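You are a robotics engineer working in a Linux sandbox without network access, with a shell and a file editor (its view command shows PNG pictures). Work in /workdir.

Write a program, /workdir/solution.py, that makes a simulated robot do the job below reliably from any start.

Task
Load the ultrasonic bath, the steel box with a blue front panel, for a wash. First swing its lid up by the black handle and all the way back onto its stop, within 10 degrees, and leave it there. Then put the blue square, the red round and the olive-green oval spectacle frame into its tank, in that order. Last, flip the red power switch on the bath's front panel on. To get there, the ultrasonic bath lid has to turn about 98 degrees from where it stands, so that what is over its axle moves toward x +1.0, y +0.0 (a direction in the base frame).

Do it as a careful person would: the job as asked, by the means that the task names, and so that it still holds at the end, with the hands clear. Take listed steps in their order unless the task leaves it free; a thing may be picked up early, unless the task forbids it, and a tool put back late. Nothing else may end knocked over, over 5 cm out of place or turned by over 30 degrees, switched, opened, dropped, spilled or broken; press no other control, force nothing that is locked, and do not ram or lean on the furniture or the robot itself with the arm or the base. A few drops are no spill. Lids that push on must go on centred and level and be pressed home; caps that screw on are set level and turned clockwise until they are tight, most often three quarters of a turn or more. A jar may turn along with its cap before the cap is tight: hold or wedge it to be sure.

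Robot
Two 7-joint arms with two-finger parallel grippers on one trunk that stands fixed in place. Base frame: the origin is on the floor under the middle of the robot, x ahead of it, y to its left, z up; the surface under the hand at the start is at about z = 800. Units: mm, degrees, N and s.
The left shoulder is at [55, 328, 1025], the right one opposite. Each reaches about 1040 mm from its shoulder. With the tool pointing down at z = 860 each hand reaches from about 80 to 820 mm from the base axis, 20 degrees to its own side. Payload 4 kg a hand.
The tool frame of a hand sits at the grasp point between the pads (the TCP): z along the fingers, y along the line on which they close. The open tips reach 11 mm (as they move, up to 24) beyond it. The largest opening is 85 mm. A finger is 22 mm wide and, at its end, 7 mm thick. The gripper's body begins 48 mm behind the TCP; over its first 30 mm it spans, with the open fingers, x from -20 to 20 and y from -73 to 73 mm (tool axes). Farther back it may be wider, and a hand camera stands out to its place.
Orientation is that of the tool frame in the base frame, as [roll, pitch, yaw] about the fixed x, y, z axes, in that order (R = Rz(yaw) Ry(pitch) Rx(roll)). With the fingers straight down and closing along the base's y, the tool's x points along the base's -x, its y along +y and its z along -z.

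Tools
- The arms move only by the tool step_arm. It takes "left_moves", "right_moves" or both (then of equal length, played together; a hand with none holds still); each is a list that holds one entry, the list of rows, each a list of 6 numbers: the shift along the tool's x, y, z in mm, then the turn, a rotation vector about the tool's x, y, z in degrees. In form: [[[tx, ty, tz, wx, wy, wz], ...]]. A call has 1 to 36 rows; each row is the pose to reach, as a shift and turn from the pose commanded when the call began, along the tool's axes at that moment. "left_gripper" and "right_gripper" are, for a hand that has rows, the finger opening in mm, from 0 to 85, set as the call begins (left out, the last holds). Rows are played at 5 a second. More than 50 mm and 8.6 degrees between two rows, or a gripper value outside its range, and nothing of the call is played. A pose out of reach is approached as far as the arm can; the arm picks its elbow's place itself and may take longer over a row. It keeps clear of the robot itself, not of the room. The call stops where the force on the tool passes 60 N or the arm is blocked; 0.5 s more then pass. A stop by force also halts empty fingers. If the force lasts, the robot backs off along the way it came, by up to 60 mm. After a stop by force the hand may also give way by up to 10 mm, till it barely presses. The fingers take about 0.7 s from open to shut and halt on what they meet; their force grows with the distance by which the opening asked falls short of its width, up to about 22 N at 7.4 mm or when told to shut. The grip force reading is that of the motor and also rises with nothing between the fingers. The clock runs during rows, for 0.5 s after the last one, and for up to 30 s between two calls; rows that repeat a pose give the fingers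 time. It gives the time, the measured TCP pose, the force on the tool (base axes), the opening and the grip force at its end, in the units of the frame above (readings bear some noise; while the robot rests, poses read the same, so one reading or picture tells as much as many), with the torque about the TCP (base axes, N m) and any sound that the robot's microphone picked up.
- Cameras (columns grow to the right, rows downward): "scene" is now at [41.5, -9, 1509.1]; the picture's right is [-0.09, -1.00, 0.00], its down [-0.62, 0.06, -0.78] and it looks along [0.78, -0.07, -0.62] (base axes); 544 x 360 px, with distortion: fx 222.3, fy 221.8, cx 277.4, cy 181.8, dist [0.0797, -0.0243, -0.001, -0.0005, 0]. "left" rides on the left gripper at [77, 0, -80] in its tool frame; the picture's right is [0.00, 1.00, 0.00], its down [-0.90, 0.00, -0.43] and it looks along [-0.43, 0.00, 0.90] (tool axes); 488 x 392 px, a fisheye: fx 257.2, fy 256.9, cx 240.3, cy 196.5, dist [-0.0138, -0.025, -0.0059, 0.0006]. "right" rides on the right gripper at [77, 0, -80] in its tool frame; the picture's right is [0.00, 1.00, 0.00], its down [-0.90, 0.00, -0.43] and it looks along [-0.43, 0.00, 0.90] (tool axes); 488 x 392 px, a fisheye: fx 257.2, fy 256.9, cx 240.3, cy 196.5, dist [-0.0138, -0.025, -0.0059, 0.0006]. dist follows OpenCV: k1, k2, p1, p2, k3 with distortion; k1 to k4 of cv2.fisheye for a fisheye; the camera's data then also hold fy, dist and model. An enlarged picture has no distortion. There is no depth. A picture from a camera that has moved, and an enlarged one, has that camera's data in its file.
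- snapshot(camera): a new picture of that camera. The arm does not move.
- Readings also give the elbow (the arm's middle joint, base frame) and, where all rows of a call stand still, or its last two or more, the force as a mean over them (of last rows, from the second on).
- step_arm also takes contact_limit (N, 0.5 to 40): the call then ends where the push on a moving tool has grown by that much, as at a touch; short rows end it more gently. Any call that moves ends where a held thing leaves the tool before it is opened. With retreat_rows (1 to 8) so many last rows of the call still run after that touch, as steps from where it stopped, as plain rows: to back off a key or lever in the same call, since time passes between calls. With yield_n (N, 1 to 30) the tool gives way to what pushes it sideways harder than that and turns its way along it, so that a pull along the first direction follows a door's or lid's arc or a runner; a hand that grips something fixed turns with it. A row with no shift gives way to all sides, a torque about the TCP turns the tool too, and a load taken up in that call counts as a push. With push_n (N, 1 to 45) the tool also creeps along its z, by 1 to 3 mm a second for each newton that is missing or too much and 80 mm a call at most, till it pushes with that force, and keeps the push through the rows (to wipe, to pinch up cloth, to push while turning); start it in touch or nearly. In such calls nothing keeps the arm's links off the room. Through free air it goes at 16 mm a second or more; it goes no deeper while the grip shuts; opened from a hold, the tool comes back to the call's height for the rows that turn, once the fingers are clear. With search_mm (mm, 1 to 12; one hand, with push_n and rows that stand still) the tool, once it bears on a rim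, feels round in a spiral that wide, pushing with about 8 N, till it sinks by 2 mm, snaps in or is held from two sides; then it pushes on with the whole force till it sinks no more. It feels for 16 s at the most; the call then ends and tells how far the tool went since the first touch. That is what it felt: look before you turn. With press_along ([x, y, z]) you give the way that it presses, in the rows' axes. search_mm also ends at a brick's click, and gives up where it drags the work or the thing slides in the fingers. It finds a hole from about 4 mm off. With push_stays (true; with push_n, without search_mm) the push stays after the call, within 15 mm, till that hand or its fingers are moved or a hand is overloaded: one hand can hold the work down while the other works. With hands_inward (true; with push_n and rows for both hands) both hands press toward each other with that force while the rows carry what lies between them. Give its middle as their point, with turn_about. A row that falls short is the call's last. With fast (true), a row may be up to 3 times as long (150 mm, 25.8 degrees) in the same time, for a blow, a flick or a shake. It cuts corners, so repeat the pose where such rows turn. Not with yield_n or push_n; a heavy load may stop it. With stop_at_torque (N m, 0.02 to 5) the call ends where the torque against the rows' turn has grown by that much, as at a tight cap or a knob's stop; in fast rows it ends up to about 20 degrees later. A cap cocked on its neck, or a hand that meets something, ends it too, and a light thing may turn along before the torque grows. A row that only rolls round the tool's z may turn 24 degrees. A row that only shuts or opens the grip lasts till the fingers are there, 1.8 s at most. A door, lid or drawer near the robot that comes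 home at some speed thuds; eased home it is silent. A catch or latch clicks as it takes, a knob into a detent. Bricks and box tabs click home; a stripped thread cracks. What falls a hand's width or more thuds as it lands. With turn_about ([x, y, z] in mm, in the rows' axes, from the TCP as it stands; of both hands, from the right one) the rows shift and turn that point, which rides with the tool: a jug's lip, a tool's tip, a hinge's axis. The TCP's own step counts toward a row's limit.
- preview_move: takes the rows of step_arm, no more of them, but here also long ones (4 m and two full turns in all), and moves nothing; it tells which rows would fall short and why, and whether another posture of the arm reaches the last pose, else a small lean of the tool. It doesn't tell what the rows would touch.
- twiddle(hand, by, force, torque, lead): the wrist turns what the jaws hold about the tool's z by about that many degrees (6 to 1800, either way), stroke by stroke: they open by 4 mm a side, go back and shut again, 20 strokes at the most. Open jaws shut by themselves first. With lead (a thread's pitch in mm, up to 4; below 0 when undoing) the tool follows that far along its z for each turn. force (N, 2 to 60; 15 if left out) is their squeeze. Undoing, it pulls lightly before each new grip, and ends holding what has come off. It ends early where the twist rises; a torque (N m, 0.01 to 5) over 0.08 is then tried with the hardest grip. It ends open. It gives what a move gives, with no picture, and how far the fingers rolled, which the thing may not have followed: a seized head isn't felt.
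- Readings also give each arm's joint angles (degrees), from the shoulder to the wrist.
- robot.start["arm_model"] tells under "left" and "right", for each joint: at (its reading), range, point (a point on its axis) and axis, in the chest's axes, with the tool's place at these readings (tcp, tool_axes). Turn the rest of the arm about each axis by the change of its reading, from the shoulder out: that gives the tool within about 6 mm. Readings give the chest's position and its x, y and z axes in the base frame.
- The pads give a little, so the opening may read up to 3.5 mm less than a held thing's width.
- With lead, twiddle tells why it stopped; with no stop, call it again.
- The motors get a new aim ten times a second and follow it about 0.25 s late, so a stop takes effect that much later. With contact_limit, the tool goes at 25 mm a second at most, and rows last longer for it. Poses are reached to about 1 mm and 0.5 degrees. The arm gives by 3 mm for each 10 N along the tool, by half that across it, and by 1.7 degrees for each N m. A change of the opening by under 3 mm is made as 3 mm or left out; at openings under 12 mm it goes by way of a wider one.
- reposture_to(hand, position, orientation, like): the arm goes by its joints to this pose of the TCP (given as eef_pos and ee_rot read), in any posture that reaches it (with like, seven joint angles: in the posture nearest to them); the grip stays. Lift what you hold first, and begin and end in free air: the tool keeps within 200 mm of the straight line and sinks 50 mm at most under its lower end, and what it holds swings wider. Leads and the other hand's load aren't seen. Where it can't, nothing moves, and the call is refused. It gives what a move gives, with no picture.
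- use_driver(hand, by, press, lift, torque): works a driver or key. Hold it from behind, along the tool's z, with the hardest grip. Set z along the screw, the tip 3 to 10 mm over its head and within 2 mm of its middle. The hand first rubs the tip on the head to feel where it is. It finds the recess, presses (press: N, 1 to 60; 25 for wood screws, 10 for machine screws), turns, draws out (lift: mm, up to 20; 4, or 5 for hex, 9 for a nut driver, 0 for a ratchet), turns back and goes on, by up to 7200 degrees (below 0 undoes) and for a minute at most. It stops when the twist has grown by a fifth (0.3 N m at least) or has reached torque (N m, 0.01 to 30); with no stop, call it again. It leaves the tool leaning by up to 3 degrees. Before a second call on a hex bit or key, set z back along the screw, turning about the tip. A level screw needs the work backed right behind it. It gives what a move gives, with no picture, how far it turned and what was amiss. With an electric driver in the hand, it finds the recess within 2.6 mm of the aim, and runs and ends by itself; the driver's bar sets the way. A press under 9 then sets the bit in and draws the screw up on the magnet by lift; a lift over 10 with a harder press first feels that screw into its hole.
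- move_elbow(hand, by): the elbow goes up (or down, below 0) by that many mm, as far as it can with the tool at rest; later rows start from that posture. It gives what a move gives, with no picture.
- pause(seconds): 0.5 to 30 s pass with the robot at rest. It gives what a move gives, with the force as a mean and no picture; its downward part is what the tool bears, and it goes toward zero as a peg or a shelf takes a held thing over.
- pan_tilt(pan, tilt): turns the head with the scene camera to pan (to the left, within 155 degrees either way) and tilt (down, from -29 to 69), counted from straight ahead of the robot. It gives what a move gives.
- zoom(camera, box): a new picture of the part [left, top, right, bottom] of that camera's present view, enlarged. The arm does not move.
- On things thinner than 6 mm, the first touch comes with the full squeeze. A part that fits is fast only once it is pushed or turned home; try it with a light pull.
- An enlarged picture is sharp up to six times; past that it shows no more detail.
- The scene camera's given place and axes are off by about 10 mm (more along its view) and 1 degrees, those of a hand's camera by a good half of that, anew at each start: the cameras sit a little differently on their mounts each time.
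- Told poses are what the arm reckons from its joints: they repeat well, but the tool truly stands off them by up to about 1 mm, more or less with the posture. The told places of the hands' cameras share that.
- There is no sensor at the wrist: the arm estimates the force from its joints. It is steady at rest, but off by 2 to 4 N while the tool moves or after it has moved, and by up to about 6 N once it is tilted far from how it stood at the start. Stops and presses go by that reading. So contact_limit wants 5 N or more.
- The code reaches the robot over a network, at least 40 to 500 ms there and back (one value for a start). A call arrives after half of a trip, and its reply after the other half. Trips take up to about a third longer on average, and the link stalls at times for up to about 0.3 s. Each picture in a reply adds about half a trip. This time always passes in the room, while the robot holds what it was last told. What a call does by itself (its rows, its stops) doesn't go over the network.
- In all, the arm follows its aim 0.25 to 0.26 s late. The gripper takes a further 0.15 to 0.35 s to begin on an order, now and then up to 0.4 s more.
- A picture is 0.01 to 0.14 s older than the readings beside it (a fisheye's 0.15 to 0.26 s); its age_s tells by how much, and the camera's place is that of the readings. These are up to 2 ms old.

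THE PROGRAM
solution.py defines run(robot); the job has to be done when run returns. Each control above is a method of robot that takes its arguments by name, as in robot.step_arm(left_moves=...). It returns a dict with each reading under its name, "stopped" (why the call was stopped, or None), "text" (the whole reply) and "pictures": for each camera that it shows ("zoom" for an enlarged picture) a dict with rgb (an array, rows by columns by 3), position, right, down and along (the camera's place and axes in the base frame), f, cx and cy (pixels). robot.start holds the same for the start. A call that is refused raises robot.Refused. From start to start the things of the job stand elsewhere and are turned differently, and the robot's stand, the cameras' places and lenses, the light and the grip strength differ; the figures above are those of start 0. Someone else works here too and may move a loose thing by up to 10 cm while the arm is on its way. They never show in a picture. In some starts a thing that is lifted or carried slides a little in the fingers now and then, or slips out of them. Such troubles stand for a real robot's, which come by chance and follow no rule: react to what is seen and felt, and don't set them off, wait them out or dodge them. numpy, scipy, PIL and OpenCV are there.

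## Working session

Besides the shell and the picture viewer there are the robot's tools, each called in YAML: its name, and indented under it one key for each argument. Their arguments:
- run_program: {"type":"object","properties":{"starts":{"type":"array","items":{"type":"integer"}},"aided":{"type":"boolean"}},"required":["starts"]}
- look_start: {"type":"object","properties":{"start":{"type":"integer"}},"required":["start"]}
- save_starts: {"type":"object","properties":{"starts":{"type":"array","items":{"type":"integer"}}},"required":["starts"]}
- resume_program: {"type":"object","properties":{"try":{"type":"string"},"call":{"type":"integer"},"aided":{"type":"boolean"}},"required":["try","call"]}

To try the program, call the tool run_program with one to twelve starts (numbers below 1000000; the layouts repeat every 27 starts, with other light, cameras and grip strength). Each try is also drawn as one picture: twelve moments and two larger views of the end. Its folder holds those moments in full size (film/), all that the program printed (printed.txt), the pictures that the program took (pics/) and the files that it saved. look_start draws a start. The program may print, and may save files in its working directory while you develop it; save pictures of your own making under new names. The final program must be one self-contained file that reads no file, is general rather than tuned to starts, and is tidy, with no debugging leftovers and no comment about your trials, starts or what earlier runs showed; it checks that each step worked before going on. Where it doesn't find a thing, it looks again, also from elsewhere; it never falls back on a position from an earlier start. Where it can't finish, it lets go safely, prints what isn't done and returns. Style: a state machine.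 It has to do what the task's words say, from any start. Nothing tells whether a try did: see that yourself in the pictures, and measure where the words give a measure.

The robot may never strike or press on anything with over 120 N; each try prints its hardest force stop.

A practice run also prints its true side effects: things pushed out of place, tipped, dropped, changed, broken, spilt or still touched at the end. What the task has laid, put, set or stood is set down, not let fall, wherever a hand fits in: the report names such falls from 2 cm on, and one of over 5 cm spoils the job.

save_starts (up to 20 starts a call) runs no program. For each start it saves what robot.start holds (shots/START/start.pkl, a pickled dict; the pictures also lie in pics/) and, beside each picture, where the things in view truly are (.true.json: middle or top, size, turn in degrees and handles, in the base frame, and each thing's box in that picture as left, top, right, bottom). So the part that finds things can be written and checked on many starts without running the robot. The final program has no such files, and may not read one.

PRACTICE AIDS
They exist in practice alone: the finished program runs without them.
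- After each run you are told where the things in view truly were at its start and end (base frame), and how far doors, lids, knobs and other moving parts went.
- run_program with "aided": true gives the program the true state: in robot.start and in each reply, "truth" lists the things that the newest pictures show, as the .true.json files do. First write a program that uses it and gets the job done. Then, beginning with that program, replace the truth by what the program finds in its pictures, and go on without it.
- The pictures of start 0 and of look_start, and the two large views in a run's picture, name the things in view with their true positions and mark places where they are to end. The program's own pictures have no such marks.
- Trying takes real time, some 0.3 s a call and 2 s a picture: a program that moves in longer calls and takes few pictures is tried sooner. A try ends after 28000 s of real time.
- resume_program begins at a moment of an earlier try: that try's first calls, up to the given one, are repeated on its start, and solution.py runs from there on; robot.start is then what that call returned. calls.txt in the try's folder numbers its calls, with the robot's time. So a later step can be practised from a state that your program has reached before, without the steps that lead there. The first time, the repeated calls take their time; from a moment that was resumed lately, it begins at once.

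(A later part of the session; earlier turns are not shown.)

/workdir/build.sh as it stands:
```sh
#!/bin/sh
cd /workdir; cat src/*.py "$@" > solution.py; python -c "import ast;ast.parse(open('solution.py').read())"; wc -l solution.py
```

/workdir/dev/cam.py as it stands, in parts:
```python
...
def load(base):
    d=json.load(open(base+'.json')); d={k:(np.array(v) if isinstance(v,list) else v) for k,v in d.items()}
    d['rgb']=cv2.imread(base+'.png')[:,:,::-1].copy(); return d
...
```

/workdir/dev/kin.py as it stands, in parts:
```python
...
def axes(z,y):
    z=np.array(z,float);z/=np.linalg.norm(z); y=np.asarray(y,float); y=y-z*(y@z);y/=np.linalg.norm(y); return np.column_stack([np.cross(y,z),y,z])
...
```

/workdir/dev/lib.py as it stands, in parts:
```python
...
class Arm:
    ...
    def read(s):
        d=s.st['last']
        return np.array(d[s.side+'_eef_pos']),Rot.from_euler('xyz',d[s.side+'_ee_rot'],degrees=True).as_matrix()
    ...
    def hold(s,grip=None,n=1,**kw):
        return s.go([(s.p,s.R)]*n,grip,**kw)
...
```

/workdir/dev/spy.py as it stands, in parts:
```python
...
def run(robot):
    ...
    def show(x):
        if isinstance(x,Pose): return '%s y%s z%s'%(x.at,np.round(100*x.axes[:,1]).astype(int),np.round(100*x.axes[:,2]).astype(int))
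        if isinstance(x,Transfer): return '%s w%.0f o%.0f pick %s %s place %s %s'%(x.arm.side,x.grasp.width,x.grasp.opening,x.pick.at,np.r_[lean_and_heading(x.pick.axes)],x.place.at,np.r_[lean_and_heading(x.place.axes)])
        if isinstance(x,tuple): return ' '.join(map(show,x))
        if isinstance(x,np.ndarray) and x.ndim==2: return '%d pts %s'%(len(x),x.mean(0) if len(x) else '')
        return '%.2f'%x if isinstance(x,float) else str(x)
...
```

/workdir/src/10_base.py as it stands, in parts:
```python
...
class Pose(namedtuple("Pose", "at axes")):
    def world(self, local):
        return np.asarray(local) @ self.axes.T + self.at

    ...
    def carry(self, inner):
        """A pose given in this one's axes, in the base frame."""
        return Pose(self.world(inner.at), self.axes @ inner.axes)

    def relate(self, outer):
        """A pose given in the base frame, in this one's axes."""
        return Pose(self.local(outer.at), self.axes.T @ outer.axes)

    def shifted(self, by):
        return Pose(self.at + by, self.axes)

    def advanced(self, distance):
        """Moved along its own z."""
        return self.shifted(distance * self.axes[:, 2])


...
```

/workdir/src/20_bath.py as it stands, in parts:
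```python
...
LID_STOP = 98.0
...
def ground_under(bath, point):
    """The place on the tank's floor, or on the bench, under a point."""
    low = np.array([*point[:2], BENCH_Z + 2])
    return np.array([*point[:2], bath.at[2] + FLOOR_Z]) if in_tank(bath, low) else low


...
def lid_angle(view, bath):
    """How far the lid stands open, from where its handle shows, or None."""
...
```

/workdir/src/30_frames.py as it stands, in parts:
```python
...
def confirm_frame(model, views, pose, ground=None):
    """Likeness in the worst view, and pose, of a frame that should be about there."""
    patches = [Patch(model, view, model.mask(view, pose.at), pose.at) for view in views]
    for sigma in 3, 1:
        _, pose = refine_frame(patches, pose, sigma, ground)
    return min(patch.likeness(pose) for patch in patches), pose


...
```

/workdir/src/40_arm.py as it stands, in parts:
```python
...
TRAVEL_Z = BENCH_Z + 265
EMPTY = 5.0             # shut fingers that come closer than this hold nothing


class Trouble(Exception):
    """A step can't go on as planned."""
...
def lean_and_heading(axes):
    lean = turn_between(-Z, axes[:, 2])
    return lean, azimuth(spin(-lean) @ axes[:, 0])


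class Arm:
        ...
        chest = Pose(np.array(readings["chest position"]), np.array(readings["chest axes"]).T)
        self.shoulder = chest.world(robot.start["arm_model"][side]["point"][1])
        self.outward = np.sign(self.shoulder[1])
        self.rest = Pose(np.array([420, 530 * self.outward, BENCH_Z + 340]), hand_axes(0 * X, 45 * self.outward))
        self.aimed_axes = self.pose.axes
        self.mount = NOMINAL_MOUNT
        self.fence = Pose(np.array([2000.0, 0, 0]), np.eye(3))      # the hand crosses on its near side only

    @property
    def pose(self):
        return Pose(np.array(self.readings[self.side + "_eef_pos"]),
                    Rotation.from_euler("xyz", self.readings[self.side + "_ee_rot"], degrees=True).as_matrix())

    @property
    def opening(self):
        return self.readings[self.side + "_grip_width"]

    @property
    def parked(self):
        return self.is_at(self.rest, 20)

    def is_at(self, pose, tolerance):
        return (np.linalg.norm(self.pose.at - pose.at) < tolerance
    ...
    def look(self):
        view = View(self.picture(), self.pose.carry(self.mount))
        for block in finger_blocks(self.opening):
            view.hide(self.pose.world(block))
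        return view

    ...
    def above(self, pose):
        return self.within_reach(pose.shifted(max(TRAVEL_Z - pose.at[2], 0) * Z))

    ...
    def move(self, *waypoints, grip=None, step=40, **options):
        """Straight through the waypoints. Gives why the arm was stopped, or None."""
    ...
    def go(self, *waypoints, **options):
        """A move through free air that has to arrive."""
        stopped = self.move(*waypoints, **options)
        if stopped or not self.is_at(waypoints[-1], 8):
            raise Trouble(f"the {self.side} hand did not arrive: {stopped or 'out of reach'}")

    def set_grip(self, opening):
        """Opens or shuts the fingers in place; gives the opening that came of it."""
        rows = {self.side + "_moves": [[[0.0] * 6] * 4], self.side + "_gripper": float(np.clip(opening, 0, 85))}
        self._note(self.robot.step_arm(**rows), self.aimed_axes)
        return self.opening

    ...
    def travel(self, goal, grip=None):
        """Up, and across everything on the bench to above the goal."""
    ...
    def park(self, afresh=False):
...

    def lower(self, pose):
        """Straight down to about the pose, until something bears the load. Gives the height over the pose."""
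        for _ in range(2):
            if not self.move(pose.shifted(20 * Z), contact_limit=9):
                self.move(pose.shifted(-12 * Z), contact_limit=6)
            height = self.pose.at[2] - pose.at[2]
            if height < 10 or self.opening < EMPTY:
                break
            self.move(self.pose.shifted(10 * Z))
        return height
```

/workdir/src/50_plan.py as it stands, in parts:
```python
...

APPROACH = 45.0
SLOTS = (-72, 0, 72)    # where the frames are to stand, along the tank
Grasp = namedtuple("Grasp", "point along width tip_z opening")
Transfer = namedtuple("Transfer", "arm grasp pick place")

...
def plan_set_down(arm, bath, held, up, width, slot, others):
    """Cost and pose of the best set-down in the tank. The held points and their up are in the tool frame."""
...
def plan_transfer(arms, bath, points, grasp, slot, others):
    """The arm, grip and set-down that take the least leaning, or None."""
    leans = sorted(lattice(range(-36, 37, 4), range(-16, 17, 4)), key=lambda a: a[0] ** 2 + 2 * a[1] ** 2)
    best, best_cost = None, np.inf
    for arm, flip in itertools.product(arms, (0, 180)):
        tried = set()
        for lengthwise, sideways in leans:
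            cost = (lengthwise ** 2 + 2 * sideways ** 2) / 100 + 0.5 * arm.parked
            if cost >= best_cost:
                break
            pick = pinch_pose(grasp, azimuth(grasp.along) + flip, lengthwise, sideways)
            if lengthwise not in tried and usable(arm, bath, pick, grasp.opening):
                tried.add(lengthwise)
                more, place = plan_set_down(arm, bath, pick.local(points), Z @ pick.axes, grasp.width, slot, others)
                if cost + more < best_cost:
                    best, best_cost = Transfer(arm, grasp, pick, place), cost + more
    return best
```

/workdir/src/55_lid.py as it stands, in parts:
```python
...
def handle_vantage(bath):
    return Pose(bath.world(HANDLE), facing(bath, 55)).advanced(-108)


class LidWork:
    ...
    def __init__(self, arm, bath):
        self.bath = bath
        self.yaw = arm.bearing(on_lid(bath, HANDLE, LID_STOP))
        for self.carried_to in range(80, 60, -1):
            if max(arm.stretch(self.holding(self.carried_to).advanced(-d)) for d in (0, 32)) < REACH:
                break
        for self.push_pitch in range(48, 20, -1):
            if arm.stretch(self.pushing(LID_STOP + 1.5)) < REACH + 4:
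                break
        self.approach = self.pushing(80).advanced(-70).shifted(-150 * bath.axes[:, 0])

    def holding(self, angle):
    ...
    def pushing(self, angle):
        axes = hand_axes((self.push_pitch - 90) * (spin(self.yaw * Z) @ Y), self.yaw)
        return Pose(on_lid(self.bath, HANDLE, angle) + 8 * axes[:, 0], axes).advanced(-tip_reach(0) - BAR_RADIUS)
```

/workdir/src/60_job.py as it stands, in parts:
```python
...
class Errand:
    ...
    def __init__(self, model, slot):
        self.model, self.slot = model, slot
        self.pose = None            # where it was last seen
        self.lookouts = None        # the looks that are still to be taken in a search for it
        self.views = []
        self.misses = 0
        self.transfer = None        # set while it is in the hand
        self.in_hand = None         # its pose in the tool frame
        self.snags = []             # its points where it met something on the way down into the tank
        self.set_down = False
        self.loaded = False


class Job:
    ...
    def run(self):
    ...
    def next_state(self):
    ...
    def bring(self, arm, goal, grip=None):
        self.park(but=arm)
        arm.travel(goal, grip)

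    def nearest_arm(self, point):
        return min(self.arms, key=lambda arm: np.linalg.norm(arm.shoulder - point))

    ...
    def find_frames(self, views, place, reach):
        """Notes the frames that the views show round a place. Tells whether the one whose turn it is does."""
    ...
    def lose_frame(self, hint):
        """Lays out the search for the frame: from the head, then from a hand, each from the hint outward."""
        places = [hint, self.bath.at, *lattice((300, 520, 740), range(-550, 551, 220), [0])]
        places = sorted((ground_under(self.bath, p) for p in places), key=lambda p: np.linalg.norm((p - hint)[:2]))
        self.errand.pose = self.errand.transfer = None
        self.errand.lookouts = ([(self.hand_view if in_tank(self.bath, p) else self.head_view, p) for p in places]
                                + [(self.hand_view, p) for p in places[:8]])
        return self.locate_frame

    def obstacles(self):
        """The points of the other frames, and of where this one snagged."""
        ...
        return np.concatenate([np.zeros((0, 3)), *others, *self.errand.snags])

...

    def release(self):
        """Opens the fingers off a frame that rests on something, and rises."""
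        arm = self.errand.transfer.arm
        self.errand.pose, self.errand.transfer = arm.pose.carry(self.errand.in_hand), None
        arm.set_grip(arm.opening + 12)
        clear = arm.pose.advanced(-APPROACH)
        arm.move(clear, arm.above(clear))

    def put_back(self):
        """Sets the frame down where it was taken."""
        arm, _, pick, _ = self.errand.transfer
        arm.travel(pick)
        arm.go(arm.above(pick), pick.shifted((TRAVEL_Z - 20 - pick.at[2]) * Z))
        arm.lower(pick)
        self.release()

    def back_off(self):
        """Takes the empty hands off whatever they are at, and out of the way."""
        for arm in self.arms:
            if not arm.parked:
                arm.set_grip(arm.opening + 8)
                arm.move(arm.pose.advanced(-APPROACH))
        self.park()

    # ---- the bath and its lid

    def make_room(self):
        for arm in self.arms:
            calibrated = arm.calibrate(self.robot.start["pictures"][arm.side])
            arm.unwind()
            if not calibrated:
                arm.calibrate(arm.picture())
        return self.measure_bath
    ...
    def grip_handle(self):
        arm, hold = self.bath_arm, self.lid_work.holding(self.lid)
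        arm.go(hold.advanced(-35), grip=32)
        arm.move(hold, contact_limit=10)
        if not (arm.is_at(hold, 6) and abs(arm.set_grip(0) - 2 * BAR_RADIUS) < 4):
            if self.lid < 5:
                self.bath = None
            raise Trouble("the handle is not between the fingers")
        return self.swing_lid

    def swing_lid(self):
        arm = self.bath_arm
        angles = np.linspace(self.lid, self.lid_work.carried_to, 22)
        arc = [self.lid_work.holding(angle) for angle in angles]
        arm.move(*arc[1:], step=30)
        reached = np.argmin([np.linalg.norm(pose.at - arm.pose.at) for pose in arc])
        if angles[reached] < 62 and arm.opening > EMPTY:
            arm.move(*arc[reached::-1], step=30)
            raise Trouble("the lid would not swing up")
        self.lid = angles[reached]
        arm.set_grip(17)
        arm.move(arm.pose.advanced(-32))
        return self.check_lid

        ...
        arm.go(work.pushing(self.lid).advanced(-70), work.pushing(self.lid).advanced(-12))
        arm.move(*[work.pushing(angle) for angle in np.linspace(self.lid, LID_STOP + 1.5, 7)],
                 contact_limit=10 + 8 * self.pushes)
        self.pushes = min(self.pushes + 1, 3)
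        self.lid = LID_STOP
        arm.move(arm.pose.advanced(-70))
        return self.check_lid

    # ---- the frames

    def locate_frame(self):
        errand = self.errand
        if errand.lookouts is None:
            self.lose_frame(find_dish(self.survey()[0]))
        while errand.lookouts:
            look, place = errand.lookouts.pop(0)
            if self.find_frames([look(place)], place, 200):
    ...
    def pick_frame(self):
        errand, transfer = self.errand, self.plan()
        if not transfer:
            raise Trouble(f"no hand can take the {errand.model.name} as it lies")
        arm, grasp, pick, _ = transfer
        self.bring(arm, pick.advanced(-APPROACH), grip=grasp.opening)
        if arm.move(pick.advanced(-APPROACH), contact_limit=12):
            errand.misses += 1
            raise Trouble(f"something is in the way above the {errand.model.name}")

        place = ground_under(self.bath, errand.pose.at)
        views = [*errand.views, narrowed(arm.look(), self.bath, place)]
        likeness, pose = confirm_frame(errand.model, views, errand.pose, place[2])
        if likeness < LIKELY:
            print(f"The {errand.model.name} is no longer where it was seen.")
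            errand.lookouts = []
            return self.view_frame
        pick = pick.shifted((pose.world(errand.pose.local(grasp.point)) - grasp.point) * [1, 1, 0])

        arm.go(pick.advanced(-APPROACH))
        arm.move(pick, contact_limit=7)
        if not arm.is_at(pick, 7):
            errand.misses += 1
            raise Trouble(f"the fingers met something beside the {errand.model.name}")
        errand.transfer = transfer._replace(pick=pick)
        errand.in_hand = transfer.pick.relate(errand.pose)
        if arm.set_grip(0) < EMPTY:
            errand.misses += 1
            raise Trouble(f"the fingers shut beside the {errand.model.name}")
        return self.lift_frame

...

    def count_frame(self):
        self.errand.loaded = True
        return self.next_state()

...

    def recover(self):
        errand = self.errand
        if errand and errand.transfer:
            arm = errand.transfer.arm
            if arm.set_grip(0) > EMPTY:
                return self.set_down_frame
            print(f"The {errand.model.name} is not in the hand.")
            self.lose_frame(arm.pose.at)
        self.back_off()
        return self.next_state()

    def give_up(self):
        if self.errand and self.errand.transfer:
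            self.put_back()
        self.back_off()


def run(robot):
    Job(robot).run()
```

```bash
cd /workdir && cat > dev/ed.py <<'EOF'
def sub(f,a,b):
    f='/workdir/src/'+f if '/' not in f else f
    s=open(f).read();assert s.count(a)==1,(f,a,s.count(a));open(f,'w').write(s.replace(a,b))
def cut(f,a,b,new):
    f='/workdir/src/'+f if '/' not in f else f
    s=open(f).read();assert s.count(a)==1,(f,a,s.count(a));i=s.index(a);j=s.index(b,i+len(a)) if b else len(s);open(f,'w').write(s[:i]+new+s[j:])
EOF
cd dev && python - <<'EOF'
from ed import *
cut('40_arm.py','    def lower(self',None,'''    def lower(self, pose):
        """Straight down to about the pose, until something bears the load. Gives the height over the pose."""
        for again in False, True:
            if again:
                self.move(self.pose.shifted(10 * Z))
            if not self.move(pose.shifted(20 * Z), contact_limit=9):
                self.move(pose.shifted(-12 * Z), contact_limit=6)
            height = self.pose.at[2] - pose.at[2]
            if height < 10 or not self.holds:
                break
        return height

    def rise(self):
        """Back along the fingers, then up to the height of travel."""
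        clear = self.pose.advanced(-APPROACH)
        self.go(clear, self.above(clear))
''')
sub('40_arm.py','''EMPTY = 5.0             # shut fingers that come closer than this hold nothing
''','''APPROACH = 45.0         # the last stretch to a thing, along the fingers
''')
sub('40_arm.py','''    @property
    def parked(self):''','''    @property
    def holds(self):
        """Whether the fingers, told to shut, have something between them."""
        return self.opening > 5

    @property
    def parked(self):''')
sub('50_plan.py','APPROACH = 45.0\n','')
sub('50_plan.py','"arm grasp pick place"','"arm grasp pick"')
sub('50_plan.py','''more, place = plan_set_down''','''more, _ = plan_set_down''')
sub('50_plan.py','Transfer(arm, grasp, pick, place)','Transfer(arm, grasp, pick)')
sub('50_plan.py','"""The arm, grip and set-down that take the least leaning, or None."""','"""The arm and grip with which taking and setting down need the least leaning, or None."""')
sub('55_lid.py','''        self.approach = self.pushing(80).advanced(-70).shifted(-150 * bath.axes[:, 0])
''','''        self.clear_of_sweep = self.over(80).shifted(-150 * bath.axes[:, 0])
''')
s=open('../src/55_lid.py').read()+'''
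    def over(self, angle):
        return self.pushing(angle).advanced(-70)
'''
open('../src/55_lid.py','w').write(s)
f='60_job.py'
sub(f,'''        self.transfer = None        # set while it is in the hand
        self.in_hand = None         # its pose in the tool frame
''','''        self.arm = self.pick = None     # the arm that took it last, and the hand's pose then
        self.in_hand = None         # its pose in the tool frame, while it is held
''')
sub(f,'self.errand.pose = self.errand.transfer = None','self.errand.pose = self.errand.in_hand = None')
sub(f,'''    def nearest_arm(self''','''    def reach_round_lid(self, pose, grip):
        if np.linalg.norm(self.bath_arm.pose.at - pose.at) > 100:
            self.bring(self.bath_arm, self.lid_work.clear_of_sweep)
        self.bath_arm.go(pose, grip=grip)

    def nearest_arm(self''')
cut(f,'    def release(self):','    # ---- the bath and its lid','''    def release(self):
        """Opens the fingers off a frame that rests on something, and rises."""
        errand, arm = self.errand, self.errand.arm
        errand.pose, errand.in_hand = arm.pose.carry(errand.in_hand), None
        arm.set_grip(arm.opening + 12)
        arm.rise()

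    def put_back(self):
        """Sets the frame down where it was taken."""
        self.errand.arm.travel(self.errand.pick)
        self.errand.arm.lower(self.errand.pick)
        self.release()

    def back_off(self):
        """Takes the hands off whatever they are at, and out of the way."""
        for arm in self.arms:
            if not arm.parked:
                arm.set_grip(arm.opening + 8)
                arm.move(arm.pose.advanced(-70))
        self.park()

''')
sub(f,"        arm.go(hold.advanced(-35), grip=32)\n","        self.reach_round_lid(hold.advanced(-35), grip=32)\n")
cut(f,'        if angles[reached] < 62','    # ---- the frames','''        if angles[reached] < 62:
            if arm.holds:
                arm.move(*arc[reached::-1], step=30)
            raise Trouble("the lid did not come up")
        self.lid = angles[reached]
        arm.set_grip(17)
        arm.move(arm.pose.advanced(-32))
        return self.check_lid

    def check_lid(self):
        work = self.lid_work
        for vantage in work.over(max(self.lid, 70)), handle_vantage(self.bath), work.over(LID_STOP):
            self.reach_round_lid(vantage, grip=0)
            angle = lid_angle(self.bath_arm.look(), self.bath)
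            if angle is not None:
                self.lid, self.lid_on_stop = angle, angle > LID_STOP - 4
                return self.next_state() if self.lid_on_stop else self.seat_lid if angle > 58 else self.grip_handle
        raise Trouble("the lid's handle is not to be seen")

    def seat_lid(self):
        arm, work = self.bath_arm, self.lid_work
        self.reach_round_lid(work.over(self.lid), grip=0)
        arm.go(work.pushing(self.lid).advanced(-12))
        arm.move(*[work.pushing(angle) for angle in np.linspace(self.lid, LID_STOP + 1.5, 7)],
                 contact_limit=min(10 + 8 * self.pushes, 34))
        self.pushes += 1
        self.lid = LID_STOP
        arm.go(work.over(LID_STOP))
        return self.check_lid

''')
sub(f,'arm, grasp, pick, _ = transfer','arm, grasp, pick = transfer')
sub(f,'''            errand.lookouts = []
''','')
cut(f,'        errand.transfer = transfer._replace','    def count_frame','''        errand.arm, errand.pick, errand.in_hand = arm, pick, transfer.pick.relate(errand.pose)
        arm.set_grip(0)
        if not arm.holds:
            errand.misses += 1
            raise Trouble(f"the fingers shut beside the {errand.model.name}")
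        return self.lift_frame

    def lift_frame(self):
        errand, arm = self.errand, self.errand.arm
        arm.rise()
        likeness, _ = confirm_frame(errand.model, [arm.look()], arm.pose.carry(errand.in_hand))
        if likeness < 0.45 and arm.holds:
            errand.misses += 1
            self.put_back()
            raise Trouble(f"the {errand.model.name} did not show in the hand")
        return self.set_down_frame

    def set_down_frame(self):
        errand, arm = self.errand, self.errand.arm
        if not arm.holds:
            raise Trouble("the hand is empty")
        held, up = errand.in_hand.world(errand.model.points), Z @ errand.pick.axes
        _, place = plan_set_down(arm, self.bath, held, up, arm.opening, errand.slot, self.obstacles())
        if not place:
            raise Trouble(f"there is no free place for the {errand.model.name} in the tank")
        arm.travel(place)
        height = arm.lower(place)
        if not arm.holds:
            raise Trouble("the hand is empty")
        if height > min(10 * (1 + len(errand.snags)), 30):
            errand.snags.append(place.world(held))
            return self.set_down_frame
        errand.set_down = True
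        self.release()
        return self.check_tank

    def check_tank(self):
        place = ground_under(self.bath, self.errand.pose.at)
        if self.find_frames([self.errand.arm.look()], place, 200):
            return self.count_frame
        return self.lose_frame(place)

''')
cut(f,'    def recover(self):','def run(robot):','''    def recover(self):
        errand = self.errand
        if errand and errand.in_hand:
            errand.arm.set_grip(0)
            if errand.arm.holds:
                return self.set_down_frame
            print(f"The {errand.model.name} is not in the hand.")
            self.lose_frame(errand.arm.pose.at)
        self.back_off()
        return self.next_state()

    def give_up(self):
        if self.errand and self.errand.in_hand:
            self.put_back()
        self.back_off()


''')
sub('./spy.py',"""'%s w%.0f o%.0f pick %s %s place %s %s'%(x.arm.side,x.grasp.width,x.grasp.opening,x.pick.at,np.r_[lean_and_heading(x.pick.axes)],x.place.at,np.r_[lean_and_heading(x.place.axes)])""","""'%s w%.0f o%.0f pick %s %s'%(x.arm.side,x.grasp.width,x.grasp.opening,x.pick.at,np.r_[lean_and_heading(x.pick.axes)])""")
EOF
cd .. && ./build.sh dev/spy.py
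```

```text
1399 solution.py
```

run_program:
  starts: [18]
  aided: true

```text
start 18: the program ran to its end; ended at 226 s after 120 calls; force stops 0; side effects: none; picture: runs/012_start18/film.png
truly, at the start (base frame, mm): ultrasonic bath lid middle [663.0, -150.0, 985.0], turned to -0.0 degrees (shut 0.0, open 98.0); square spectacle frame middle [354.0, 180.0, 825.0], turned -90.0 degrees; round spectacle frame middle [414.0, 180.0, 827.0], turned -90.0 degrees; oval spectacle frame middle [475.0, 180.0, 824.0], turned -90.0 degrees; ultrasonic bath power switch middle [526.0, -15.0, 845.0], turned to -0.0 degrees (shut 0.0, open 20.0); measuring jug middle [408.0, -470.0, 872.0], turned -90.0 degrees; ultrasonic bath start button middle [528.0, -270.0, 856.0], slid to -0.0 (shut 0.0, open 4.0); left temple middle [369.0, 183.0, 830.0], turned to 8.0 degrees (shut 8.0, open 90.0); right temple middle [360.0, 176.0, 830.0], turned to 0.0 degrees (shut 0.0, open 90.0); left temple middle [429.0, 183.0, 830.0], turned to 8.0 degrees (shut 8.0, open 90.0); right temple middle [420.0, 176.0, 830.0], turned to 0.0 degrees (shut 0.0, open 90.0); right temple middle [480.0, 176.0, 829.0], turned to -0.0 degrees (shut 0.0, open 90.0); left temple middle [490.0, 183.0, 829.0], turned to 8.0 degrees (shut 8.0, open 90.0); unwashed dish middle [388.0, 180.0, 811.0], turned -90.0 degrees; blow-off stand air button middle [635.0, 350.0, 846.0], slid to -0.0 (shut 0.0, open 4.0); ultrasonic bath timer middle [523.0, -88.0, 847.0], turned to 0.0 degrees (shut 0.0, open 90.0)
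truly, at the end (base frame, mm): ultrasonic bath lid middle [812.0, -150.0, 1122.0], turned to 97.5 degrees (shut 0.0, open 98.0); square spectacle frame middle [653.0, -215.0, 915.0], turned -177.0 degrees; ultrasonic tank middle [665.0, -150.0, 934.0], turned -90.0 degrees; round spectacle frame middle [654.0, -143.0, 917.0], turned -178.0 degrees; oval spectacle frame middle [655.0, -71.0, 914.0], turned -177.0 degrees; ultrasonic bath power switch middle [526.0, -15.0, 847.0], turned to 20.0 degrees (shut 0.0, open 20.0); measuring jug middle [408.0, -470.0, 872.0], turned -90.0 degrees; ultrasonic bath start button middle [528.0, -270.0, 856.0], slid to -0.0 (shut 0.0, open 4.0); blow-off stand air button middle [635.0, 350.0, 846.0], slid to -0.0 (shut 0.0, open 4.0); plano lens blank middle [375.0, 770.0, 804.0], turned 90.0 degrees; left temple middle [657.0, -230.0, 920.0], turned to 8.0 degrees (shut 8.0, open 90.0); right temple middle [650.0, -220.0, 920.0], turned to 0.0 degrees (shut 0.0, open 90.0)
truly, parts that move: ultrasonic bath lid turns from 0 (shut) to 98 (open) degrees: -0 at the start, -0 to 98 on the way, 97.5 at the end; ultrasonic bath power switch turns from 0 (shut) to 20 (open) degrees: -0 at the start, -0 to 20 on the way, 20 at the end; ultrasonic bath start button slides from 0 (shut) to 4 (open) mm: -0 at the start, -0 to -0 on the way, -0 at the end; left temple turns from 8 (shut) to 90 (open) degrees: 8 at the start, 8 to 8 on the way, 8 at the end; right temple turns from 0 (shut) to 90 (open) degrees: 0 at the start, 0 to 0 on the way, 0 at the end; left temple turns from 8 (shut) to 90 (open) degrees: 8 at the start, 8 to 8 on the way, 8 at the end; right temple turns from 0 (shut) to 90 (open) degrees: 0 at the start, 0 to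 0 on the way, 0 at the end; right temple turns from 0 (shut) to 90 (open) degrees: -0 at the start, -0 to -0 on the way, -0 at the end
Done.
```

```bash
cd /workdir && grep -v "preview_move\|snapshot" runs/012_start18/log.txt | cut -c1-190 | head -120
```

```text
# ===== make_room square
# calibrate_mount  [ 69.3  -0.9 -72.1] y[-90   0 -43] z[-43   0  90] 0.98
1 reposture_to left 8.3 [419.6, 529.7, 1139.8] F [-0.6, -1.1, 0.8] w 85.1 q [-30.  14.  -0.  74.   0.  93. -16.] elb 1434 []
# calibrate_mount  [ 72.6  -3.5 -81.9] y[-90   0 -43] z[-43   0  90] 0.99
2 reposture_to right 17.5 [419.9, -529.7, 1139.9] F [-1.9, -0.7, 1.7] w 85.1 q [-29.  13.   1.  74.  -0.  93. -16.] elb 1434 []
# ===== measure_bath square
3 pan_tilt []
# find_bath  [ 652. -134.  800.] y[ -2 100   0] z[  0   0 100]
6 step_arm right 25.2 [474.0, -137.3, 1108.8] F [-1.9, -0.3, 0.8] w 32.6 q [  4.   1. -35. 105.  28.  49.  39.] elb 1446 []
7 step_arm right 26.0 [473.9, -137.1, 1108.2] F [-1.4, -0.1, 1.0] w 32.6 q [  4.   1. -35. 105.  28.  49.  39.] elb 1446 []
# fit_bath  [ 665.1 -150.8  797.8] y[  1 100   0] z[  0   0 100]
# ===== grip_handle square
10 step_arm right 28.5 [520.7, -148.4, 1056.2] F [-0.8, 0.8, -1.7] w 32.6 q [  5.   9. -32. 108.  40.  41.  28.] elb 1441 []
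11 step_arm right 30.5 [542.1, -149.1, 1028.5] F [-0.2, 0.2, 0.7] w 32.6 q [  5.  14. -32. 108.  47.  38.  23.] elb 1434 []
12 step_arm right 32.4 [541.3, -149.4, 1028.9] F [-2.4, -1.2, -0.3] w 9.6 q [  4.  14. -32. 108.  47.  38.  23.] elb 1435 []
# ===== swing_lid square
13 step_arm right 37.2 [760.0, -149.9, 1244.8] F [-3.3, 0.9, 0.6] w 10.0 q [ 14.  43. -31.  20.  38.  87.  67.] elb 1337 []
14 step_arm right 38.9 [760.6, -152.5, 1245.0] F [-1.5, -1.0, 2.3] w 17.0 q [ 14.  43. -31.  19.  38.  87.  68.] elb 1336 []
15 step_arm right 39.7 [742.9, -151.8, 1268.6] F [0.2, -0.8, -2.6] w 17.0 q [ 15.  42. -30.  16.  38.  91.  69.] elb 1341 []
# ===== check_lid square
16 step_arm right 42.4 [702.6, -167.0, 1309.7] F [-1.9, -0.9, -0.2] w 0.0 q [ -2.  22. -31.  52.  20.  63. -12.] elb 1417 []
# lid_angle  75.98
# ===== seat_lid square
19 step_arm right 44.4 [702.3, -166.9, 1307.9] F [-1.7, -0.4, 0.4] w 0.0 q [ -2.  22. -31.  52.  20.  62. -12.] elb 1417 []
20 step_arm right 45.3 [744.9, -156.8, 1267.1] F [-0.9, 0.3, 0.2] w 0.0 q [  1.  27. -29.  52.  23.  58. -13.] elb 1401 []
21 step_arm right 50.6 [845.8, -156.5, 1254.8] F [-4.6, 0.7, 2.0] w 0.0 q [  9.  47. -26.  15.  24.  72.  -4.] elb 1313 ["stopped in row 7 (right hand): the force on the tool changed by as m
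22 step_arm right 51.6 [798.6, -168.8, 1296.2] F [-0.7, 0.3, 0.7] w 0.0 q [  6.  38. -26.  26.  23.  71.  -6.] elb 1358 []
# ===== check_lid square
23 step_arm right 52.3 [796.8, -167.9, 1302.7] F [0.5, -0.4, -1.1] w 0.0 q [  6.  38. -26.  24.  23.  72.  -6.] elb 1357 []
# lid_angle  97.63
# ===== locate_frame square
26 step_arm right 57.8 [418.8, -528.5, 1138.5] F [-1.0, -0.3, -1.3] w 0.0 q [-38.  14. -11.  74.   2.  92. -18.] elb 1434 []
27 pan_tilt []
# find_bath  [ 652. -134.  800.] y[ -2 100   0] z[  0   0 100]
# find_dish  [370. 190. 800.]
29 pan_tilt []
30 zoom ['3.61 times; it has an f, cx and cy of its own']
# search_frame blue square frame 0.92357135 [340.  181.7 823.5] y[  0 100   0] z[  0   0 100]
#       true [354.0, 180.0, 825.0] -90.0 0
# search_frame red round frame 0.9177667 [400.8 181.  821.6] y[  0 100  -3] z[  0   3 100]
#       true [414.0, 180.0, 827.0] -90.0 0
# search_frame olive oval frame 0.84376895 [457.8 181.  820. ] y[  0 100   0] z[  0   0 100]
#       true [475.0, 180.0, 824.0] -90.0 1
# ===== view_frame square
# plan_transfer  right w25 o47 pick [346.2 181.7 847.5] [ 0. -0.  0. 90.]
32 step_arm right 67.4 [233.2, 182.7, 1064.8] F [-1.1, 0.7, -0.9] w 59.9 q [ 49.  41. -54.  57.  32.  95.  -2.] elb 1345 []
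35 step_arm right 70.4 [339.2, 182.0, 1066.0] F [-2.8, -1.1, -1.2] w 59.9 q [ 45.  46. -51.  44.  35. 100.  12.] elb 1318 []
# search_frame blue square frame 0.8770379 [351.5 181.9 827.6] y[  1 100   5] z[  0  -5 100]
#       true [354.0, 180.0, 825.0] -90.0 0
# search_frame red round frame 0.9070514 [412.7 180.3 827.5] y[ -1 100   6] z[ -3  -6 100]
#       true [414.0, 180.0, 827.0] -90.0 0
# search_frame olive oval frame 0.7684705 [473.5 180.6 822.6] y[ -1 100   7] z[  0  -7 100]
#       true [475.0, 180.0, 824.0] -90.0 1
# ===== pick_frame square
# plan_transfer  right w25 o47 pick [357.7 181.9 850. ] [ 0.  -0.   0.  89.6]
39 step_arm right 76.2 [358.0, 182.1, 1065.3] F [-1.8, -0.7, -1.8] w 47.4 q [ 45.  48. -50.  40.  35. 101.  14.] elb 1309 []
40 step_arm right 83.6 [357.9, 181.6, 894.4] F [-0.7, 0.3, -0.3] w 47.4 q [ 39.  54. -49.  65.  39.  76.   6.] elb 1274 []
# confirm_frame blue square frame 0.8671833 [353.  181.1 824.1] y[  1 100   1] z[  0  -1 100]
#       true [354.0, 180.0, 825.0] -90.0 0
43 step_arm right 86.3 [360.6, 180.7, 894.6] F [-1.1, 0.8, 0.1] w 47.4 q [ 38.  54. -49.  65.  39.  76.   6.] elb 1273 []
44 step_arm right 88.7 [358.1, 181.6, 849.8] F [-1.0, -0.4, 0.8] w 47.4 q [ 38.  57. -48.  68.  41.  71.   4.] elb 1256 []
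45 step_arm right 91.0 [358.6, 181.7, 850.2] F [-0.3, -0.5, 0.9] w 24.1 q [ 38.  57. -48.  68.  42.  71.   4.] elb 1257 []
# ===== lift_frame square
46 step_arm right 93.0 [357.8, 180.4, 1065.6] F [-1.1, 0.5, -2.5] w 24.1 q [ 44.  48. -52.  41.  37. 101.  13.] elb 1310 []
# confirm_frame blue square frame 0.88735265 [ 352.   182.1 1039.9] y[-2 96 28] z[  3 -27  96]
#       true [353.0, 180.0, 1041.0] -88.0 1
# ===== set_down_frame square
50 step_arm right 98.6 [653.8, -220.2, 1065.5] F [-2.4, 0.5, -0.6] w 24.1 q [  0.  47. -34.  37.  24. 100. -21.] elb 1314 []
51 step_arm right 103.4 [654.6, -219.5, 959.6] F [-0.9, 1.0, 0.4] w 24.1 q [ -4.  49. -35.  55.  26.  82. -26.] elb 1306 []
52 step_arm right 105.2 [654.5, -219.2, 939.7] F [-0.4, -0.4, 0.4] w 24.1 q [ -4.  49. -34.  58.  26.  80. -26.] elb 1302 ["stopped in row 1 (right hand): the force on the tool changed by as
53 step_arm right 107.0 [654.6, -219.2, 939.8] F [-0.4, -0.4, 0.1] w 35.5 q [ -4.  49. -34.  57.  26.  80. -26.] elb 1302 []
54 step_arm right 108.6 [654.9, -220.3, 1065.0] F [0.1, 0.6, -0.1] w 35.5 q [  1.  47. -33.  36.  24. 100. -21.] elb 1314 []
# ===== check_tank square
# search_frame blue square frame 0.9528342 [ 653.6 -213.3  911.9] y[100   4  -2] z[  2   4 100]
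#       true [653.0, -215.0, 915.0] -177.0 0
# ===== count_frame square
# ===== view_frame round
# plan_transfer  right w25 o47 pick [418.6 180.3 852.4] [ 0.  -0.   0.  90.5]
58 step_arm right 115.1 [302.5, 179.6, 1065.9] F [-0.2, 0.9, -1.1] w 59.6 q [ 45.  45. -54.  50.  35.  98.   7.] elb 1328 []
61 step_arm right 117.5 [412.8, 180.1, 1064.3] F [-2.6, -0.4, -0.4] w 59.6 q [ 45.  53. -49.  28.  39. 107.  24.] elb 1280 []
# search_frame red round frame 0.91050106 [412.9 182.1 827.5] y[  1 100   5] z[ -3  -5 100]
#       true [414.0, 180.0, 827.0] -90.0 0
# search_frame olive oval frame 0.7769905 [473.7 181.4 822.7] y[  0 100   7] z[  0  -7 100]
#       true [475.0, 180.0, 824.0] -90.0 1
# ===== pick_frame round
# plan_transfer  right w25 o47 pick [418.8 182.  851.8] [ 0.  -0.   0.  89.4]
65 step_arm right 122.8 [418.4, 182.0, 1064.6] F [-1.4, 0.9, -1.0] w 47.7 q [ 46.  54. -48.  25.  39. 108.  24.] elb 1275 []
66 step_arm right 130.1 [419.0, 181.8, 897.0] F [-1.5, 0.2, -0.7] w 47.7 q [ 37.  59. -50.  55.  41.  82.  14.] elb 1248 []
# confirm_frame red round frame 0.9087564 [412.9 182.1 827.9] y[  1 100   3] z[ -3  -3 100]
#       true [414.0, 180.0, 827.0] -90.0 0
69 step_arm right 132.1 [418.5, 182.7, 896.0] F [-1.3, -0.1, -0.3] w 47.7 q [ 37.  59. -50.  54.  41.  82.  14.] elb 1248 []
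70 step_arm right 134.4 [418.8, 182.2, 852.1] F [-0.1, -1.2, 0.4] w 47.7 q [ 37.  61. -48.  58.  42.  76.  12.] elb 1233 []
71 step_arm right 136.3 [418.7, 182.2, 852.4] F [0.0, -1.3, 0.5] w 24.4 q [ 37.  61. -48.  58.  42.  76.  12.] elb 1233 []
# ===== lift_frame round
72 step_arm right 138.3 [419.6, 181.9, 1065.7] F [-1.7, 0.6, -1.6] w 24.4 q [ 46.  54. -48.  24.  39. 108.  24.] elb 1274 []
# confirm_frame red round frame 0.9302457 [ 413.6  179.6 1041. ] y[ -1 100  -9] z[-6  9 99]
#       true [414.0, 180.0, 1041.0] -88.0 1
# ===== set_down_frame round
76 step_arm right 143.9 [655.4, -147.6, 1064.0] F [-2.6, 0.3, -1.1] w 24.1 q [ 10.  52. -36.  26.  29. 106. -26.] elb 1286 []
77 step_arm right 148.5 [655.3, -147.0, 961.8] F [-2.7, -0.5, -0.1] w 24.1 q [  4.  52. -38.  48.  29.  87. -32.] elb 1285 []
78 step_arm right 150.4 [655.9, -147.1, 941.9] F [-0.8, -0.1, 1.1] w 24.1 q [  4.  53. -37.  51.  29.  84. -32.] elb 1283 ["stopped in row 1 (right hand): the force on the tool changed by as
79 step_arm right 152.5 [655.9, -147.0, 942.0] F [-0.8, -0.1, 1.1] w 35.9 q [  4.  53. -37.  51.  29.  84. -32.] elb 1283 []
80 step_arm right 153.9 [655.6, -147.3, 1064.8] F [-0.2, -1.3, -1.0] w 35.9 q [ 10.  52. -35.  27.  28. 105. -26.] elb 1289 []
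# ===== check_tank round
# search_frame blue square frame 0.9016893 [ 654.2 -215.5  912. ] y[100   5   3] z[ -3   0 100]
#       true [653.0, -215.0, 915.0] -177.0 0
# search_frame red round frame 0.94277763 [ 656.6 -141.7  916.8] y[100   2  -4] z[  4   4 100]
#       true [654.0, -143.0, 917.0] -178.0 0
# ===== count_frame round
# ===== view_frame oval
# plan_transfer  right w25 o47 pick [479.9 181.4 849.2] [ 0. -0.  0. 90.]
84 step_arm right 160.8 [364.0, 181.5, 1065.0] F [-0.6, 0.7, -1.4] w 59.9 q [ 45.  49. -51.  39.  37. 102.  16.] elb 1304 []
87 step_arm right 163.1 [473.4, 181.2, 1064.3] F [-1.5, 0.0, -0.9] w 59.9 q [ 46.  57. -46.  16.  41. 107.  32.] elb 1257 []
# search_frame olive oval frame 0.75943416 [472.9 182.3 824.7] y[ -1 100   8] z[  0  -8 100]
#       true [475.0, 180.0, 824.0] -90.0 1
# ===== pick_frame oval
# plan_transfer  right w25 o47 pick [479.1 182.3 849.7] [ 0.  -0.   0.  90.4]
91 step_arm right 167.9 [479.4, 181.8, 1065.4] F [-1.3, -1.1, -0.5] w 48.1 q [ 44.  56. -46.  19.  40. 105.  32.] elb 1262 []
92 step_arm right 175.2 [478.3, 182.1, 893.9] F [-2.5, 0.7, -0.7] w 48.1 q [ 38.  63. -47.  41.  41.  87.  24.] elb 1218 []
# confirm_frame olive oval frame 0.755035 [472.8 181.1 824.3] y[  2 100   1] z[  4  -1 100]
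```

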